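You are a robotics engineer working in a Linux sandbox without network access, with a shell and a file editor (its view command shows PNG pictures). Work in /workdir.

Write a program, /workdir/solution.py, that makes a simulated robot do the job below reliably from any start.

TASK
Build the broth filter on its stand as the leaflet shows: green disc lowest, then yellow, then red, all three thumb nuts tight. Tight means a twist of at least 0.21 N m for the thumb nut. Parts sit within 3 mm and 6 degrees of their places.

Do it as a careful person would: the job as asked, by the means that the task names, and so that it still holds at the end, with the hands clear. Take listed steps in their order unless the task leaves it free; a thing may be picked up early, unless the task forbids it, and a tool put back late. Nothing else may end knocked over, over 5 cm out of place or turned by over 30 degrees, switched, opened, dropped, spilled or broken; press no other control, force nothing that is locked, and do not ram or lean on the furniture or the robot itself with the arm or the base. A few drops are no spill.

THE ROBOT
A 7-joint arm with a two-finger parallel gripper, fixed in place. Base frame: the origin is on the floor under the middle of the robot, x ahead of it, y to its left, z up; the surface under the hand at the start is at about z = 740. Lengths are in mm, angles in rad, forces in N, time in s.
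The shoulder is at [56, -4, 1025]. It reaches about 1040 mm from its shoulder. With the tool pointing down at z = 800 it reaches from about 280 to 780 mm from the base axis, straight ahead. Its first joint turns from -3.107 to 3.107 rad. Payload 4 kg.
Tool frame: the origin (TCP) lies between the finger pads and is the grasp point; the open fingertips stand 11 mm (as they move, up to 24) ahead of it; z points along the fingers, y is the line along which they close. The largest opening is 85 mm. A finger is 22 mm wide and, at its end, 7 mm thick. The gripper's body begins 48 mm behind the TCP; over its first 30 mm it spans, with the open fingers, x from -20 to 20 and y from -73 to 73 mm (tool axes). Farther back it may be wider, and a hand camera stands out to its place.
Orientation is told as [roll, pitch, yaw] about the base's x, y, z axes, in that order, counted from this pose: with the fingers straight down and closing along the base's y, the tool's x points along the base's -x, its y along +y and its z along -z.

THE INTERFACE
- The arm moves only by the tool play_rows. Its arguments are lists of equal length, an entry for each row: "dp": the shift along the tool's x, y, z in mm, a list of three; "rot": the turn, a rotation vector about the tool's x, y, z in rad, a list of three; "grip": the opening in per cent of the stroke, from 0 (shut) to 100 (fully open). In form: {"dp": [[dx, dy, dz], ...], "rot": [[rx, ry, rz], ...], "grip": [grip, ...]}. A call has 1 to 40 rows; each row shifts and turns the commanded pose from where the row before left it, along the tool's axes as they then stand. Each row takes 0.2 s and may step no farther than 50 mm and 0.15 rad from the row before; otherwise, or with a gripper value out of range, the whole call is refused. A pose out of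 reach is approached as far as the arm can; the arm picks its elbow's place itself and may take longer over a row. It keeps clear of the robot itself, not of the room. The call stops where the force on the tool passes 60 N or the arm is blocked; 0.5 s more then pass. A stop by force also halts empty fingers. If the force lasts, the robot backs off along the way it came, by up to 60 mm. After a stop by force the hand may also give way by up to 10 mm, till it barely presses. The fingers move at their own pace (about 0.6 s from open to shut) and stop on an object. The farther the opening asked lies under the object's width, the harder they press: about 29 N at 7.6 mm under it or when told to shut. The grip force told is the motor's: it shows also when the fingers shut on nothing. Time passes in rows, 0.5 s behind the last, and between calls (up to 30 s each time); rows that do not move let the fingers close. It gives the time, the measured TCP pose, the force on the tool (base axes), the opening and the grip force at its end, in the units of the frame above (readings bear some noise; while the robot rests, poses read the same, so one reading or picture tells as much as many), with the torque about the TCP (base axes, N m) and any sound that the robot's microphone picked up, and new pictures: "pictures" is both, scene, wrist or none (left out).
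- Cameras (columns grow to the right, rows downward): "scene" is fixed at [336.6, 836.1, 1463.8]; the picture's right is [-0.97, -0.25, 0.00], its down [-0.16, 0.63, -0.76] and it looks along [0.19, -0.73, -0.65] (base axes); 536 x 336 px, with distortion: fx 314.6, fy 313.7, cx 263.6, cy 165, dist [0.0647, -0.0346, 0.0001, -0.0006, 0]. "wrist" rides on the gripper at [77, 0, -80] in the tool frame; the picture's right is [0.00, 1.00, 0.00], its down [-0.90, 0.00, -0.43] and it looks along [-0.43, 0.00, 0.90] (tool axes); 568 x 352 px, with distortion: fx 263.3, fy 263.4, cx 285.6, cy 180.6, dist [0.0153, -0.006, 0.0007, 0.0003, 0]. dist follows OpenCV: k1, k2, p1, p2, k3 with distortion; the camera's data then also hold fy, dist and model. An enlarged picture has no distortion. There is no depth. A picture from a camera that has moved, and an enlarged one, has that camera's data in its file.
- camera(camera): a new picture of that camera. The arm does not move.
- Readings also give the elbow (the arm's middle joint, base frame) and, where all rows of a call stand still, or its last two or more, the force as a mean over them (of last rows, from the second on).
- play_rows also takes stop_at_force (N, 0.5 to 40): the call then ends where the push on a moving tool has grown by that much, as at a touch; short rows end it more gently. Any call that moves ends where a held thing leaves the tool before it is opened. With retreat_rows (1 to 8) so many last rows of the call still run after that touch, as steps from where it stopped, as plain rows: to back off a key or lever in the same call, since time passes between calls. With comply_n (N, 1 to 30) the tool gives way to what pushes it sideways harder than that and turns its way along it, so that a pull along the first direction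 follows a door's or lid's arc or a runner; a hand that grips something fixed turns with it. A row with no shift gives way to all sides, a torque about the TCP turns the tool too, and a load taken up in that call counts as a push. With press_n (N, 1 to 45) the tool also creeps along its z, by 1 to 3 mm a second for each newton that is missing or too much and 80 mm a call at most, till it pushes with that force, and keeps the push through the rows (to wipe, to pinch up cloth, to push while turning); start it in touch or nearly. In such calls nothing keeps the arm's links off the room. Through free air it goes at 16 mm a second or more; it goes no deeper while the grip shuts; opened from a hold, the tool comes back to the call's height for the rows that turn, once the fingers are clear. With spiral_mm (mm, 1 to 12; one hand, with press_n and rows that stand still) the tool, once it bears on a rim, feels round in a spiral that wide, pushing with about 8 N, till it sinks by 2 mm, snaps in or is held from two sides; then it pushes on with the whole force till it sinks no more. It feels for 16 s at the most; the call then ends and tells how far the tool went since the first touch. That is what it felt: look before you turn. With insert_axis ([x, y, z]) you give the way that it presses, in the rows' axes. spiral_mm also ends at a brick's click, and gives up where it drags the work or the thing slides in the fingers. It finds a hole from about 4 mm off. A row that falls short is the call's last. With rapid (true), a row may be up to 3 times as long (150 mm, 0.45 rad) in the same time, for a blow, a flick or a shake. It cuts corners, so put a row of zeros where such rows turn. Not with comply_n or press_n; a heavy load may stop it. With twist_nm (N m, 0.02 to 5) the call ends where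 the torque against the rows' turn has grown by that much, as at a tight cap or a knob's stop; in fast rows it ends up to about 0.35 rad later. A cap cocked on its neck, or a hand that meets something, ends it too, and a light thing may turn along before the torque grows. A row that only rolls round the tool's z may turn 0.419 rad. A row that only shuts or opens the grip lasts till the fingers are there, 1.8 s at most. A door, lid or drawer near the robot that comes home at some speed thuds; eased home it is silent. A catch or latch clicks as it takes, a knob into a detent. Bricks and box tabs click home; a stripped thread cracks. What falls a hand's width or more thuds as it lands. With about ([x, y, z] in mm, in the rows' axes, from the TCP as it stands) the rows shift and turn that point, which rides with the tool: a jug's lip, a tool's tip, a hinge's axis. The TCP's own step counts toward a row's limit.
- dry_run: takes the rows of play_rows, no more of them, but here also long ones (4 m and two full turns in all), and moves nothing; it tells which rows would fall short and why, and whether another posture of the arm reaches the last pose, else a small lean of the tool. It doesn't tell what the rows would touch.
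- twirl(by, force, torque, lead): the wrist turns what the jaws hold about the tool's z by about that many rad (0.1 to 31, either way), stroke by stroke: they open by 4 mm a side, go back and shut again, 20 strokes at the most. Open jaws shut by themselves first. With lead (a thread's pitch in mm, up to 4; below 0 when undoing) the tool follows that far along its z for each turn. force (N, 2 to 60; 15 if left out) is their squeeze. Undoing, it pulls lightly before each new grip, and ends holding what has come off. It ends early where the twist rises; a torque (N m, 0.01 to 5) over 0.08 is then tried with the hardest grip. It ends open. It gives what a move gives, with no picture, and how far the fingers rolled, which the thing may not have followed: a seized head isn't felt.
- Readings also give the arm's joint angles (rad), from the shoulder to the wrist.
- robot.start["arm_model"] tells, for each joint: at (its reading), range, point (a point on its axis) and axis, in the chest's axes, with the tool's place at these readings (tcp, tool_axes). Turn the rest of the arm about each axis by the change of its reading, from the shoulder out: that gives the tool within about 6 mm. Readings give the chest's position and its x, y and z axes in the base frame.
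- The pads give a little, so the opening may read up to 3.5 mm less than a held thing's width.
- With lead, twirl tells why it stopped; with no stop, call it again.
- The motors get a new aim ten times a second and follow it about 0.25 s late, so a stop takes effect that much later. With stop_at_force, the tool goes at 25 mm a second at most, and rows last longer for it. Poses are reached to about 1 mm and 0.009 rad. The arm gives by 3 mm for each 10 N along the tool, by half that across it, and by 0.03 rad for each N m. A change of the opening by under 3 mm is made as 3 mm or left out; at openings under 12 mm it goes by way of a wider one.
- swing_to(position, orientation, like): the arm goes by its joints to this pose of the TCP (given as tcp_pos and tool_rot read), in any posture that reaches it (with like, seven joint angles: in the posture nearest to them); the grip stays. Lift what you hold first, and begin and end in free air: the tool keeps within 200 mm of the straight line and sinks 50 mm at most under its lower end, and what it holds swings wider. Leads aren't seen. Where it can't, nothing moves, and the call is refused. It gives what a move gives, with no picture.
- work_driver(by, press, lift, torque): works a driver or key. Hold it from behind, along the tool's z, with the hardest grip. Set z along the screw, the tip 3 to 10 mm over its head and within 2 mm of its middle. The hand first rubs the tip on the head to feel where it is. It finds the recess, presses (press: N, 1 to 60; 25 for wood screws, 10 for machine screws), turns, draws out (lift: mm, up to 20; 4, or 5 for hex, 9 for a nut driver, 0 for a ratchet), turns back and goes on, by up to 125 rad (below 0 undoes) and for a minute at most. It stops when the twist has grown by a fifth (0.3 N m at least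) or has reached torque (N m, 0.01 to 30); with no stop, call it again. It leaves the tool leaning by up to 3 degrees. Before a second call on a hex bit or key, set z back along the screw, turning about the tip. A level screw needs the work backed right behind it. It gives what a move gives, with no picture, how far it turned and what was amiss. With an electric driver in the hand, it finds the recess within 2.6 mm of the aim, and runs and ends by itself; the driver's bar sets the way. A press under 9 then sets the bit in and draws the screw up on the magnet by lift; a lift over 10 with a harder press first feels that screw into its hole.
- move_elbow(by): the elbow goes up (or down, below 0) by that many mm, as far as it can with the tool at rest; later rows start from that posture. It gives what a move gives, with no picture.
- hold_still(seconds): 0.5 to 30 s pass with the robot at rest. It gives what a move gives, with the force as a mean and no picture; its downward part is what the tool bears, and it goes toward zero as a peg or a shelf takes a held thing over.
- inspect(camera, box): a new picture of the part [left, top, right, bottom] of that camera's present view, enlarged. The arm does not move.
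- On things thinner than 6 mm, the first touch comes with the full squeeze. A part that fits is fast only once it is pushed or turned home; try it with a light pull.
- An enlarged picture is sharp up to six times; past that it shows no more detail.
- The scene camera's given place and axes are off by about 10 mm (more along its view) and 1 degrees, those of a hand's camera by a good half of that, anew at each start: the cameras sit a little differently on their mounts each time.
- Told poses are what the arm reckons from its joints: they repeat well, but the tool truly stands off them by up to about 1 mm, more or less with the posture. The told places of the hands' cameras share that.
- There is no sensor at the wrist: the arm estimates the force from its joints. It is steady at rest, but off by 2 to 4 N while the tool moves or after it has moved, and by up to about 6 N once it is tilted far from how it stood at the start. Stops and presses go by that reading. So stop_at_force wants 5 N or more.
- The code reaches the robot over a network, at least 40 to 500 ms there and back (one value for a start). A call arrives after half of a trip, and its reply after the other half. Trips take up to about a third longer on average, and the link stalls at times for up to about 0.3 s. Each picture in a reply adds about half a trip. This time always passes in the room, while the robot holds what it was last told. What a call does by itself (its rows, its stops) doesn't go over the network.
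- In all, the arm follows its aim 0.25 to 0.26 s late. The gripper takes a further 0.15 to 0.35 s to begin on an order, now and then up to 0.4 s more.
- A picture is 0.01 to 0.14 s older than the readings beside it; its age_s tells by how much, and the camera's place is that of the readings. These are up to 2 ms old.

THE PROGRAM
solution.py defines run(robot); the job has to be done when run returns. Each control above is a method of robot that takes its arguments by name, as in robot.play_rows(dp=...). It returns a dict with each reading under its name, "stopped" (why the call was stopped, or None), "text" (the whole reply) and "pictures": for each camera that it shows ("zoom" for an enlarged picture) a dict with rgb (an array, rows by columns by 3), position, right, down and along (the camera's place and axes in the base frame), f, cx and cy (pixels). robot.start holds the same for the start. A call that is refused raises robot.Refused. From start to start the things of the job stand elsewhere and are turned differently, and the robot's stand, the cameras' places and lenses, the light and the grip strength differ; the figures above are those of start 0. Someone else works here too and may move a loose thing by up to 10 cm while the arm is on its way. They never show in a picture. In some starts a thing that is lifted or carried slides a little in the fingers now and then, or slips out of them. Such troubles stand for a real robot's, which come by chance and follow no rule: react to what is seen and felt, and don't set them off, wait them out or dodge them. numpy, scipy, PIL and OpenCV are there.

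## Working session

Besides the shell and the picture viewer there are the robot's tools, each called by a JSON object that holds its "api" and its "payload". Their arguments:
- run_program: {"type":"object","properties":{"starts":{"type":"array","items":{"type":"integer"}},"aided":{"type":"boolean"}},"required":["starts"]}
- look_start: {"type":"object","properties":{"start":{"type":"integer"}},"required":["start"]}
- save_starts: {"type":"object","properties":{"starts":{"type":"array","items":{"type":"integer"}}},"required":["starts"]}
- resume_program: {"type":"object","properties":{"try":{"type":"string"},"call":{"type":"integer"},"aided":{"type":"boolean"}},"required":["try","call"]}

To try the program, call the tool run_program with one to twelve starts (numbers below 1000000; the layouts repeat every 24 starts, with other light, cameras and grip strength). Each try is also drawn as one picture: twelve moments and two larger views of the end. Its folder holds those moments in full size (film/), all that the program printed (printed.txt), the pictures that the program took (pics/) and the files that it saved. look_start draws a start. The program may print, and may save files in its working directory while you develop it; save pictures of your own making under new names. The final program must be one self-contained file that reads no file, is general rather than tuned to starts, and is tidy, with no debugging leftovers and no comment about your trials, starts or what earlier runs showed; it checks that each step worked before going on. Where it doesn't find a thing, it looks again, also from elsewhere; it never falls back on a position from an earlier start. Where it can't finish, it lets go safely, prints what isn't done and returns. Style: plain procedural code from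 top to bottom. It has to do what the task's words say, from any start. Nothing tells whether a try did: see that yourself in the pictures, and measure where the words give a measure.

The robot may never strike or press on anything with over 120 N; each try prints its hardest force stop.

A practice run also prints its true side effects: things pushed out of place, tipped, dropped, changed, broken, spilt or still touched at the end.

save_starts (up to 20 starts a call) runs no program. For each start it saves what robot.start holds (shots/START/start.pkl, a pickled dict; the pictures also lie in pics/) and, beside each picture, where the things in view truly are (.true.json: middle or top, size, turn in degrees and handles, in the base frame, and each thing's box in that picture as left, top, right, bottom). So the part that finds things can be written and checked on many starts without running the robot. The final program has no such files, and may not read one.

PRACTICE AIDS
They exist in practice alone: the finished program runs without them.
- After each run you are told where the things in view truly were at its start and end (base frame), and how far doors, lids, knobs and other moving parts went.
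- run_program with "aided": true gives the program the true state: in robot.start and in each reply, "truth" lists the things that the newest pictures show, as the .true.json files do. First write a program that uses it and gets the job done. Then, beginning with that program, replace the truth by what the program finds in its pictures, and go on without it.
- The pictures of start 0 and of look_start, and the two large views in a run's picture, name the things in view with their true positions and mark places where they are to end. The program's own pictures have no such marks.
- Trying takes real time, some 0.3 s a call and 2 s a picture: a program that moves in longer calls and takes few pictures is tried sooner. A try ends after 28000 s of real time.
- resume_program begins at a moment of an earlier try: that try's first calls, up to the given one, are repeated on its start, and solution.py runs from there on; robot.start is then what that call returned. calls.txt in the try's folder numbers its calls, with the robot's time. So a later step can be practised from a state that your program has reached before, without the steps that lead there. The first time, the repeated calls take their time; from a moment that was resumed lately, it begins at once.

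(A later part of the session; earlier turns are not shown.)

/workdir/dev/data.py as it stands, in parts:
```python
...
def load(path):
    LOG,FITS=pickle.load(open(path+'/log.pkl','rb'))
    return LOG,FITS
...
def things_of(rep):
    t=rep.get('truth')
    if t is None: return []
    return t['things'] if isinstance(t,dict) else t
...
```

```bash
cd /workdir; for r in 016 018 019 020 021 022 024 025 026 027 028; do echo $r $(stat -c %y runs/${r}_start0/log.pkl | cut -c12-19) $(tail -1 runs/${r}_start0/calls.txt); done; ls -l --time-style=full-iso runs/028_start0/pics | awk '{print $7,$9}' | sed -n '2p;20p;40p;$p'; grep -v "stroke False.* 0.0$" runs/028_start0/printed.txt | head -24 | cut -c1-150; python - <<'E'
exec(open('/workdir/dev/data.py').read())
LOG,F=load('/workdir/runs/028_start0')
last=None
for n,name,kw,rep,p in LOG:
    s=[(t['centre'][:2],t['yaw']) for t in things_of(rep) if 'stand' in t['name']]
    if s and (last is None or np.abs(np.array(s[0][0])-last[0][0]).max()>2): print('stand',n,s);last=s
E
```

```text
016 04:36:15 59 133.7 s play_rows
018 04:48:35 124 276.3 s inspect
019 05:00:10 261 462.4 s inspect
020 05:09:52 267 472.3 s play_rows
021 05:11:59 279 488.8 s inspect
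022 05:54:52 301 765.1 s camera
024 06:49:57 305 534.9 s play_rows
025 07:01:12 408 656.7 s camera
026 07:19:47 418 744.3 s inspect
027 07:53:20 707 1253.7 s camera
028 08:52:06 726 1148.0 s play_rows
00:00:00.000000000 364_zoom.json
00:00:00.000000000 482_zoom.json
00:00:00.000000000 582_zoom.json
00:00:00.000000000 781_zoom.png
== 16 call 318 t 554.0
nut entry -3.3 False [-2.2 -0.6  1.9] 28.1
nut height 10.4 False [-2.2 -0.6  1.9] 28.1
  nut reckoned 264.1 seen 261.8 q0.42 0.52 [579.2  71. ] []
   stroke False [-7.3  0.3  2.2] 27.7
   stroke False [-8.5  0.1  1.7] 28.1
   stroke False [-7.2 -2.   0.8] 28.1
   stroke False [-6.9 -2.2  0.7] 27.1
  nut reckoned 259.3 seen 260.7 q0.42 0.40 [579.1  69.7] []
   stroke False [-6.3  1.2  1.3] 27.7
   stroke False [-11.3  -1.    3.1] 27.7
   stroke False [-8.   0.7  0.6] 28.1
   stroke False [-8.3  1.5  2.8] 28.1
   stroke False [-8.7 -0.5  1.2] 28.1
   stroke False [-6.1  1.2 -0.6] 27.7
   stroke False [-7.2 -1.4 -0.6] 27.1
  nut reckoned 258.2 seen 258.6 q0.41 0.40 [579.   69.2] []
   stroke False [-6.5 -0.1  1.1] 27.1
   stroke False [-7.4 -0.3  3.6] 27.7
   stroke False [-7.3 -0.9  1.8] 28.1
   stroke False [-8.9 -0.8  0.5] 28.1
   stroke False [-7.   0.2  5.2] 28.1
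   stroke False [-6.3  2.1  1.7] 27.7
  nut reckoned 256.1 seen 255.9 q0.42 0.43 [579.1  69.2] []
stand 0 [([581.0, 56.0], -178.0)]
stand 599 [([578.0, 58.0], -176.0)]
stand 710 [([552.0, -60.0], -86.0)]
stand 719 [([530.0, 126.0], -157.0)]
stand 720 [([522.0, 148.0], -173.0)]
```

```bash
cd /workdir && wc -l src/*.py dev/*.py && ls runs | tail -8
```

```text
    96 src/a_head.py
    74 src/b_parts.py
   274 src/c_arm.py
   213 src/d_see.py
   218 src/e_find.py
   137 src/f_look.py
    93 src/g_grasp.py
   204 src/h_skills.py
    24 src/z_run.py
    40 dev/base0.py
    38 dev/data.py
    35 dev/e1.py
    40 dev/e2.py
    43 dev/e3.py
     8 dev/e4.py
    22 dev/e5.py
    13 dev/e6.py
    23 dev/e7.py
    27 dev/e8.py
     8 dev/e9.py
    11 dev/ed.py
    59 dev/geo1.py
    12 dev/geo2.py
    34 dev/geo3.py
    49 dev/geo4.py
    21 dev/geo5.py
    15 dev/geo6.py
    20 dev/grid.py
    69 dev/hook.py
    12 dev/ortho.py
    20 dev/ov.py
    31 dev/t_find.py
    29 dev/t_rep.py
    16 dev/t_spot.py
  2028 total
021_start0
022_start0
023_start0
024_start0
025_start0
026_start0
027_start0
028_start0
```

```bash
cd /workdir && cat src/a_head.py src/b_parts.py src/c_arm.py
```

```text
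"""Builds the broth filter on its stand, in the order of the leaflet.

Lengths are in mm, angles in rad, forces in N. A pose is a 4 x 4 matrix in the base frame.
A part's own frame lies in the middle of its underside, with z up along its axis.
"""
from types import SimpleNamespace as Record

import cv2
import numpy as np
from scipy.optimize import least_squares
from scipy.spatial import ConvexHull, cKDTree
from scipy.spatial.transform import Rotation

X, Y, Z = np.eye(3)
TABLE = 740.0
ROD_CIRCLE, ROD_TOP, PLATE_TOP, RECESS_FLOOR = 76.0, 268.0, 24.0, 18.0
BLOCK, BLOCK_TOP = (164.0, 124.0), 12.0
RODS = [ROD_CIRCLE * np.array([np.cos(a), np.sin(a), 0.0]) for a in np.radians([0, 120, 240])]
STROKE = 85.0

# All that the program knows at the moment: the arm's readings, the things, what is held.
now = Record()


class Trouble(Exception):
    """A step did not work out."""


# ---------------------------------------------------------------- poses

def unit(v):
    return v / np.maximum(np.linalg.norm(v, axis=-1, keepdims=True), 1e-9)


def wrap(angle):
    return (angle + np.pi) % (2 * np.pi) - np.pi


def shift(v):
    pose = np.eye(4)
    pose[:3, 3] = v
    return pose


def turn(rotvec):
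    pose = np.eye(4)
    pose[:3, :3] = cv2.Rodrigues(np.asarray(rotvec, float))[0]
    return pose


def turn_between(a, b):
    """The rotation vector, in the axes of pose a, that turns it into pose b."""
    return Rotation.from_matrix(a[:3, :3].T @ b[:3, :3]).as_rotvec()


def apply(pose, points):
    return np.asarray(points, float) @ pose[:3, :3].T + pose[:3, 3]


def inverse(pose):
    return np.linalg.inv(pose)


def heading_of(pose):
    return np.arctan2(pose[1, 0], pose[0, 0])


def tilt_of(pose):
    return np.arccos(np.clip(pose[2, 2], -1, 1))


def apart(a, b):
    """The level distance between two poses."""
    return np.linalg.norm(a[:2, 3] - b[:2, 3])


def is_near(a, b, within):
    """Whether two poses agree within so many mm, and in their turn within as many hundredths of a rad."""
    return max(np.linalg.norm(a[:3, 3] - b[:3, 3]), 100 * np.linalg.norm(turn_between(a, b))) < within


def hand_axes(heading, pitch=0.0):
    """Fingers down and the camera's side toward heading; a pitch over 0 raises that side."""
    return turn(Z * heading) @ turn(X * np.pi) @ turn(Y * pitch)


def between(a, b, shares):
    """Poses on the straight way from a to b."""
    move, rotvec = b[:3, 3] - a[:3, 3], turn_between(a, b)
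    return [shift(move * s) @ a @ turn(rotvec * s) for s in shares]


def circle(radius, height, count):
    a = np.arange(count) * 2 * np.pi / count
    return np.stack([radius * np.cos(a), radius * np.sin(a), np.full(count, float(height))], 1)


# ---------------------------------------------------------------- the parts' shapes

def turned(outline, rims, flanks=(), at=(0, 0, 0)):
    """A turned body: its (radius, height) outline, the rims and the flanks that show as edges."""
    section = np.zeros((1200, 240), np.uint8)
    cv2.fillPoly(section, [np.round(4 * np.array(outline) + [0, 8]).astype(np.int32)], 1)
    section = cv2.erode(section, np.ones((5, 5), np.uint8))
    return Record(outline=np.array(outline, float), rims=rims, flanks=flanks, section=section,
                  at=np.array(at, float))


def tube(inner, outer, low, high):
    return [(inner, low), (outer, low), (outer, high), (inner, high)]


def ears(low, high):
    rims = [(11.5, high - 0.3), (11.5, low + 0.3), (6.2, high), (4.4, high - 1.6)]
    return [turned(tube(4.6, 11.5, low, high - 0.4), rims, at=rod) for rod in RODS]


def shape(bodies, lines=(), filling=()):
    """A part made of turned bodies, with its straight edges and a cloud of surface points."""
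    cloud = [np.reshape(filling, (-1, 3))]
    for body in bodies:
        for a, b in zip(body.outline, np.roll(body.outline, -1, 0)):
            for radius, height in np.linspace(a, b, int(np.linalg.norm(b - a) / 9) + 1, endpoint=False):
                if radius > 0.8 * body.outline[:, 0].max():
                    cloud.append(body.at + circle(radius, height, max(6, int(radius * 0.8))))
    cloud = np.vstack(cloud)
    return Record(bodies=bodies, lines=lines, cloud=cloud, height=cloud[:, 2].max(),
                  radius=np.linalg.norm(cloud[:, :2], axis=1).max())


def arms(height):
    return [rod * share + Z * height for rod in RODS for share in (0.55, 0.65, 0.75)]


PLATE_CORNERS = np.array([[-65.0, -90, 0], [95, -90, 0], [95, 90, 0], [-65, 90, 0]])
DISC = shape([turned([(0, 12), (32, 12), (32, 0), (35, 0), (36, 1.3), (36, 24.7), (35, 26), (32, 26),
                      (32, 13), (0, 13)], [(36, 24.7), (32, 26), (36, 1.3)], [(36, 3, 23)])])
SHAPES = {
    "green": DISC, "yellow": DISC, "red": DISC,
    "sleeve": shape([turned(tube(4.8, 9, 0.4, 84.6), [(9, 84.5), (5.2, 85), (4.4, 84.2), (9, 0.5)],
                            [(9, 3, 82)])]),
    "beaker": shape([turned([(0, 0), (32, 0), (32, 82), (30, 82), (30, 2), (0, 2)],
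                            [(32, 81.7), (30.8, 81.7), (32, 0.7)], [(32, 5, 78)])]),
    "ring": shape([turned([(38.5, 0), (41.5, 0), (41.5, 18), (38.5, 18), (36.6, 16), (36.6, 10.5),
                           (32, 10.5), (32, 7.5), (36.6, 7.5), (36.6, 2)],
                          [(41.5, 17.8), (41.5, 0.2), (32, 10.3), (32, 7.7)], [(41.5, 2, 16)])]),
    "washer": shape([turned(tube(4.8, 11, 0.4, 7.6), [(11, 7.5), (11, 0.5), (5.3, 8), (4.45, 7.2)],
                            [(11, 2, 6)])]),
    "nut": shape([turned([(4.5, 0), (8, 0), (8, 5), (13.7, 5), (13.7, 16), (4.5, 16)],
                         [(13.6, 15.7), (13.6, 5.2), (5.1, 16), (4, 15), (8, 0.3)], [(13.9, 6, 15)])]),
    "funnel": shape([turned([(5.8, 0), (36, 0), (36, 25), (35, 26), (32, 26), (32, 11), (5.8, 4)],
                            [(36, 25), (31.8, 25.8), (5.8, 4), (36, 0.5)])] + ears(0, 11),
                    filling=arms(10)),
    "hopper": shape([turned([(32, 0), (36, 0), (36, 30), (43, 58), (40, 58), (32, 30)],
                            [(43, 57.8), (40, 58), (36, 0.7)])] + ears(11, 22), filling=arms(21)),
    "stand": shape([turned(tube(0, 4, PLATE_TOP, ROD_TOP), [(3, ROD_TOP), (4, ROD_TOP - 1.6)],
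                           [(4, 60, ROD_TOP - 3)], at=rod) for rod in RODS]
                   + [turned(tube(33.5, 36, RECESS_FLOOR, PLATE_TOP - 2), [(33.5, PLATE_TOP - 2)])],
                   lines=[(a + Z * h, b + Z * h) for a, b in zip(PLATE_CORNERS, np.roll(PLATE_CORNERS, -1, 0))
                          for h in (0, PLATE_TOP)],
                   filling=[(x, y, PLATE_TOP) for x in np.linspace(-65, 95, 15) for y in np.linspace(-90, 90, 17)]),
    "block": shape([], filling=[(x, y, BLOCK_TOP) for x in np.linspace(-0.5, 0.5, 24) * BLOCK[0]
                                for y in np.linspace(-0.5, 0.5, 18) * BLOCK[1]]),
    "peg": shape([turned(tube(0, 4, 0, 24), [])]),
    "rods": shape([turned(tube(0, 4, ROD_TOP - 90, ROD_TOP), [(3, ROD_TOP), (4, ROD_TOP - 19)],
                          [(4, ROD_TOP - 18, ROD_TOP - 2), (4, ROD_TOP - 80, ROD_TOP - 20)], at=rod) for rod in RODS]),
}
NEEDED = {"stand": 1, "sleeve": 3, "beaker": 1, "funnel": 1, "ring": 4, "green": 1, "yellow": 1, "red": 1,
          "hopper": 1, "washer": 3, "nut": 3}


# ---------------------------------------------------------------- the arm

def note(reply):
    """Keeps the readings of a reply. The aim is the pose that the motors were last told."""
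    now.pose = shift(reply["tcp_pos"])
    now.pose[:3, :3] = Rotation.from_euler("xyz", reply["tool_rot"]).as_matrix() @ np.diag([-1.0, 1, -1])
    now.aim = now.pose
    now.force = np.array(reply["contact_force"])
    now.gap = reply["finger_gap"]
    now.joints = np.array(reply["joint angles"])
    return reply


def learn_arm(start):
    """Takes the lengths of the arm's links from its model."""
    model = start["arm_model"]
    point = np.array(model["point"]) + start["chest position"]
    now.shoulder = np.array([point[0, 0], point[0, 1], point[1, 2]])
    now.upper, now.fore = np.linalg.norm(point[3] - point[1]), np.linalg.norm(point[5] - point[3])
    now.wrist = np.linalg.norm(np.array(model["tcp"]) + start["chest position"] - point[5])


def posture(pose):
    """The joint angles for a tool pose with the elbow up, or None where it is too near a limit."""
    wrist = pose[:3, 3] - now.wrist * pose[:3, 2] - now.shoulder
    span = np.linalg.norm(wrist)
    cosine = (span ** 2 - now.upper ** 2 - now.fore ** 2) / (2 * now.upper * now.fore)
    if not np.cos(2.42) < cosine < np.cos(0.3):
        return None
    q1, q4 = np.arctan2(wrist[1], wrist[0]), np.arccos(cosine)
    q2 = np.arccos(wrist[2] / span) - np.arctan2(now.fore * np.sin(q4), now.upper + now.fore * cosine)
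    m = (turn(Z * q1) @ turn(Y * (q2 + q4))).T @ pose @ turn(Z * np.pi)
    q5, q6, q7 = -np.arctan2(m[1, 2], m[0, 2]), np.arccos(m[2, 2]), -np.arctan2(m[2, 1], -m[2, 0])
    if q2 < -0.3 or abs(q1) > 2.2 or abs(q5) > 1.7 or not 0.35 < q6 < 1.98 or abs(q7) > 2.8:
        return None
    return np.array([q1, q2, 0, q4, q5, q6, q7])


def arm_at(q):
    """The elbow's place and the tool's pose for joint angles."""
    elbow = (shift(now.shoulder) @ turn(Z * q[0]) @ turn(Y * q[1]) @ shift(Z * now.upper) @ turn(-Z * q[2]))
    tool = (elbow @ turn(Y * q[3]) @ shift(Z * now.fore) @ turn(-Z * q[4]) @ turn(Y * q[5])
            @ turn(-Z * (q[6] + np.pi)) @ shift(Z * now.wrist))
    return elbow[:3, 3], tool


def tip_reach(gap):
    """How far the fingertips stand ahead of the TCP at an opening."""
    return np.sqrt(57.2 ** 2 - (gap / 2 - 5.2) ** 2) - 32.9


def mirrored(boxes):
    return np.array(boxes + [((a[0], -b[1], a[2]), (b[0], -a[1], b[2])) for a, b in boxes], float)


def finger_outline(gap):
    """What the camera sees of the fingers, as boxes in the tool frame: (low corner, high corner)."""
    tip, half = tip_reach(gap), gap / 2
    return mirrored([((-11, half, tip - 40), (11, half + 7, tip)), ((-9, half, tip - 40), (9, half + 12.5, tip - 6)),
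                     ((-18, half, tip - 60), (18, half + 30, tip - 40))])


def finger_boxes(gap):
    """The room that the fingers take, whose backs widen like wedges."""
    tip, half = tip_reach(gap), gap / 2
    return mirrored([((-11, half, tip - 40), (11, half + 7, tip))]
                    + [((-9, half, tip - 40), (9, half + back, tip - up)) for up, back in ((6, 15), (15, 20), (27, 26))]
                    + [((-18, max(half - 12, 0), tip - 60), (18, half + 30, tip - 40)),
                       ((-18, 0, -105), (18, 60 + 13 * gap / STROKE, tip - 60))])


# The palm, the camera on its bracket, the housing behind it and the plug box on the far side.
HAND_BOXES = np.array([((-22, -40, -100), (22, 40, -48)), ((37, -14, -130), (98, 14, -81)),
                       ((35, -47, -168), (82, 47, -135)), ((-54, -19, -125), (-30, 19, -84))], float)


def hand_corners(gap):
    boxes = np.vstack([finger_boxes(gap), HAND_BOXES])
    corners = [np.stack([boxes[:, i, 0], boxes[:, j, 1], boxes[:, k, 2]], 1)
               for i in (0, 1) for j in (0, 1) for k in (0, 1)]
    return np.vstack(corners + [circle(46, -now.wrist, 8)])


def obstacles(leaving_out=()):
    """Surface points of all known things that stand still."""
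    clouds = [apply(t.pose, SHAPES[t.kind].cloud) for t in now.things
              if t is not now.held and not any(t is other for other in leaving_out)]
    return np.vstack(clouds + [np.zeros(3)])


def segment_distance(points, a, b):
    share = np.clip((points - a) @ (b - a) / ((b - a) @ (b - a)), 0, 1)
    return np.linalg.norm(points - a - share[:, None] * (b - a), axis=1).min()


def clearance(pose, gap, points, q=None, load=None):
    """How near the hand, its load (points in the tool frame) and the arm come to points."""
    local = apply(inverse(pose), points)
    room = min(60, segment_distance(local, -Z * 110, -Z * 250) - 39,
               segment_distance(local, -Z * 260, -Z * now.wrist) - 48)
    near = local[np.linalg.norm(local + Z * 40, axis=1) < 220]
    boxes = np.vstack([finger_boxes(gap), HAND_BOXES])
    if load is not None:
        boxes = np.vstack([boxes, [(load.min(0), load.max(0))]])
    if len(near):
        outside = np.maximum(boxes[:, 0] - near[:, None], near[:, None] - boxes[:, 1])
        room = min(room, np.sqrt((np.maximum(outside, 0) ** 2).sum(2).min()))
    if q is not None:
        elbow = arm_at(q)[0]
        room = min(room, segment_distance(points, elbow, apply(pose, -Z * now.wrist)) - 65,
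                   segment_distance(points, now.shoulder, elbow) - 70)
    return room


def overhang(pose, gap):
    """How far the hand stands out over the area that the things span, toward walls and leaflet."""
    corners = apply(pose, hand_corners(gap))[:, :2]
    return max(0.0, (corners @ now.area[:, :2].T + now.area[:, 2]).max())


def play(poses, **options):
    """Runs the tool through poses. Returns why it was stopped, or None."""
    for first in range(0, len(poses), 40):
        path = [now.aim] + poses[first:first + 40]
        steps = list(zip(path, path[1:]))
        reply = note(now.robot.play_rows(
            dp=[(a[:3, :3].T @ (b[:3, 3] - a[:3, 3])).tolist() for a, b in steps],
            rot=[turn_between(a, b).tolist() for a, b in steps], grip=[now.grip] * len(steps), **options))
        if reply["stopped"]:
            return reply["stopped"]
        if "out of reach" not in reply["text"]:
            lag = np.linalg.norm(now.pose[:3, 3] - path[-1][:3, 3])
            now.aim = between(path[-1], now.pose, [0.3 / max(1.2, lag)])[0] if lag < 12 else now.pose
    return None


def paced(way, step):
    """Rows along a list of poses, at most step apart and eased in and out."""
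    lengths = [max(np.linalg.norm(b[:3, 3] - a[:3, 3]) / step, np.linalg.norm(turn_between(a, b)) / 0.13, 1e-6)
               for a, b in zip(way, way[1:])]
    marks = np.r_[0, np.cumsum(lengths)]
    count = int(np.ceil(marks[-1])) + (1 if marks[-1] > 1 else 0)
    speeds = np.ones(count)
    speeds[[0, -1]] = 0.5
    rows = []
    for mark in np.cumsum(speeds) / speeds.sum() * marks[-1]:
        i = min(np.searchsorted(marks, mark), len(lengths)) - 1
        rows += between(way[i], way[i + 1], [(mark - marks[i]) / lengths[i]])
    return rows


def move(pose, step=30.0, **options):
    """Goes straight to a pose. Returns why it was stopped, or None."""
    return play(paced([now.aim, pose], step), **options)


def feel_to(pose, force, step=5.0):
    """Goes gently to a pose. Tells whether it met something: the force reading is rough, so a touch has to repeat."""
    touch = None
    for _ in range(5):
        stopped = move(pose, step, stop_at_force=force)
        if not stopped:
            return False
        if "force" not in stopped or (touch is not None and is_near(now.pose, touch, 1.3)):
            break
        touch = now.pose
    return True


def set_gap(gap):
    now.grip = float(np.clip(gap / STROKE * 100, 0, 100))
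    play([now.aim])


def raised(pose, height):
    """The pose lifted to a height, and drawn toward the robot as far as its reach asks."""
    inward = unit((now.shoulder - pose[:3, 3]) * [1, 1, 0])
    for pull in (0, 20, -20, 40, -40, 70, -70, 100, 140, 180, 230):
        lifted = shift(Z * max(0, height - pose[2, 3]) + inward * pull) @ pose
        if posture(lifted) is not None:
            return lifted
    return None


def straight_way(a, b):
    return between(a, b, np.linspace(0, 1, int(np.linalg.norm(b[:3, 3] - a[:3, 3]) / 9) + 2))


def joint_way(a, b):
    """Poses between two reachable ones, as the joints turn evenly."""
    qa, qb = posture(a), posture(b)
    count = int(np.abs(qb - qa).max() / 0.05 + np.linalg.norm(b[:3, 3] - a[:3, 3]) / 9) + 2
    return [arm_at(q)[1] for q in np.linspace(qa, qb, count)]


def load_points():
    return None if now.held is None else apply(now.in_hand, SHAPES[now.held.kind].cloud)


def spare_room(legs, gap, points, load, least):
    """By how much a way of three legs (up, across, down) stays farther from the things than it has to."""
    start, goal = legs[0][0], legs[2][-1]
    near = [min(28.0, clearance(pose, gap, points, posture(pose), load)) - 3 for pose in (start, goal)]
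    allowed = max(overhang(start, gap), overhang(goal, gap), 60) + 10
    spare = np.inf
    for number, leg in enumerate(legs):
        i = 0
        while i < len(leg) and spare > least:
            pose = leg[i]
            room = clearance(pose, gap, points, posture(pose), load)
            if room < min(near + [9]):
                return -np.inf
            wanted = (near[0], min(28, near[0] + apart(pose, start) / 5, near[1] + apart(pose, goal) / 5), near[1])[number]
            spare = min(spare, room - wanted, (allowed - overhang(pose, gap)) / 4,
                        pose[2, 3] - min(start[2, 3], goal[2, 3], TABLE + 170) + 12)
            i += max(1, int(room / 14))
    return spare


def way_to(goal):
    """The lowest way to a pose that keeps clear of the things."""
    start, points, load = now.aim, obstacles(), load_points()
    gap = max(now.gap, now.grip * STROKE / 100)
    best = (-25, None)
    lowest = max(min(start[2, 3], goal[2, 3]), TABLE + 190 if apart(start, goal) > 70 else 0)
    for height in np.arange(lowest, max(start[2, 3], goal[2, 3], 1170) + 40, 40):
        for pulls in ((0, 0), (0, 90), (90, 0), (90, 90)):
            a, b = (raised(shift(unit((now.shoulder - p[:3, 3]) * [1, 1, 0]) * pull) @ p, height)
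                    for p, pull in zip((start, goal), pulls))
            if a is None or b is None:
                continue
            legs = [straight_way(start, a), joint_way(a, b), straight_way(b, goal)]
            spare = spare_room(legs, gap, points, load, best[0])
            if spare > best[0]:
                best = (spare, legs[0] + legs[1] + legs[2])
            if spare >= 0:
                return best[1]
    if best[1] is None:
        raise Trouble("there is no clear way for the arm")
    return best[1]


def travel(goal):
    """Goes to a pose round or over the things. Where there is most room, a strayed elbow is put back up."""
    way, stopped = way_to(goal), None
    if abs(now.joints[2]) > 0.4:
        points, load = obstacles(), load_points()
        room = [clearance(pose, now.gap, points, None, load) for pose in way[::4]]
        if max(room) > 45:
            i = 4 * int(np.argmax(room))
            stopped = (i and play(paced(way[:i + 1], 42.0))) or swing(way[i])
            way = [now.aim] + way[min(i + 1, len(way) - 1):]
    stopped = stopped or play(paced(way, 42.0))
    if not stopped and not is_near(now.pose, goal, 8):
        stopped = swing(goal)
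    if stopped:
        raise Trouble(f"the arm was stopped on its way ({stopped})")


def swing(pose):
    """Goes to a pose by the joints, with the elbow up. Returns why it was stopped, or None."""
    if posture(pose) is None:
        return None
    angles = Rotation.from_matrix(pose[:3, :3] @ np.diag([-1.0, 1, -1])).as_euler("xyz")
    try:
        reply = note(now.robot.swing_to(position=pose[:3, 3].tolist(), orientation=angles.tolist(),
                                        like=posture(pose).tolist()))
    except now.robot.Refused:
        return None
    if is_near(now.pose, pose, 2.5):
        now.aim = pose
    return reply["stopped"]
```

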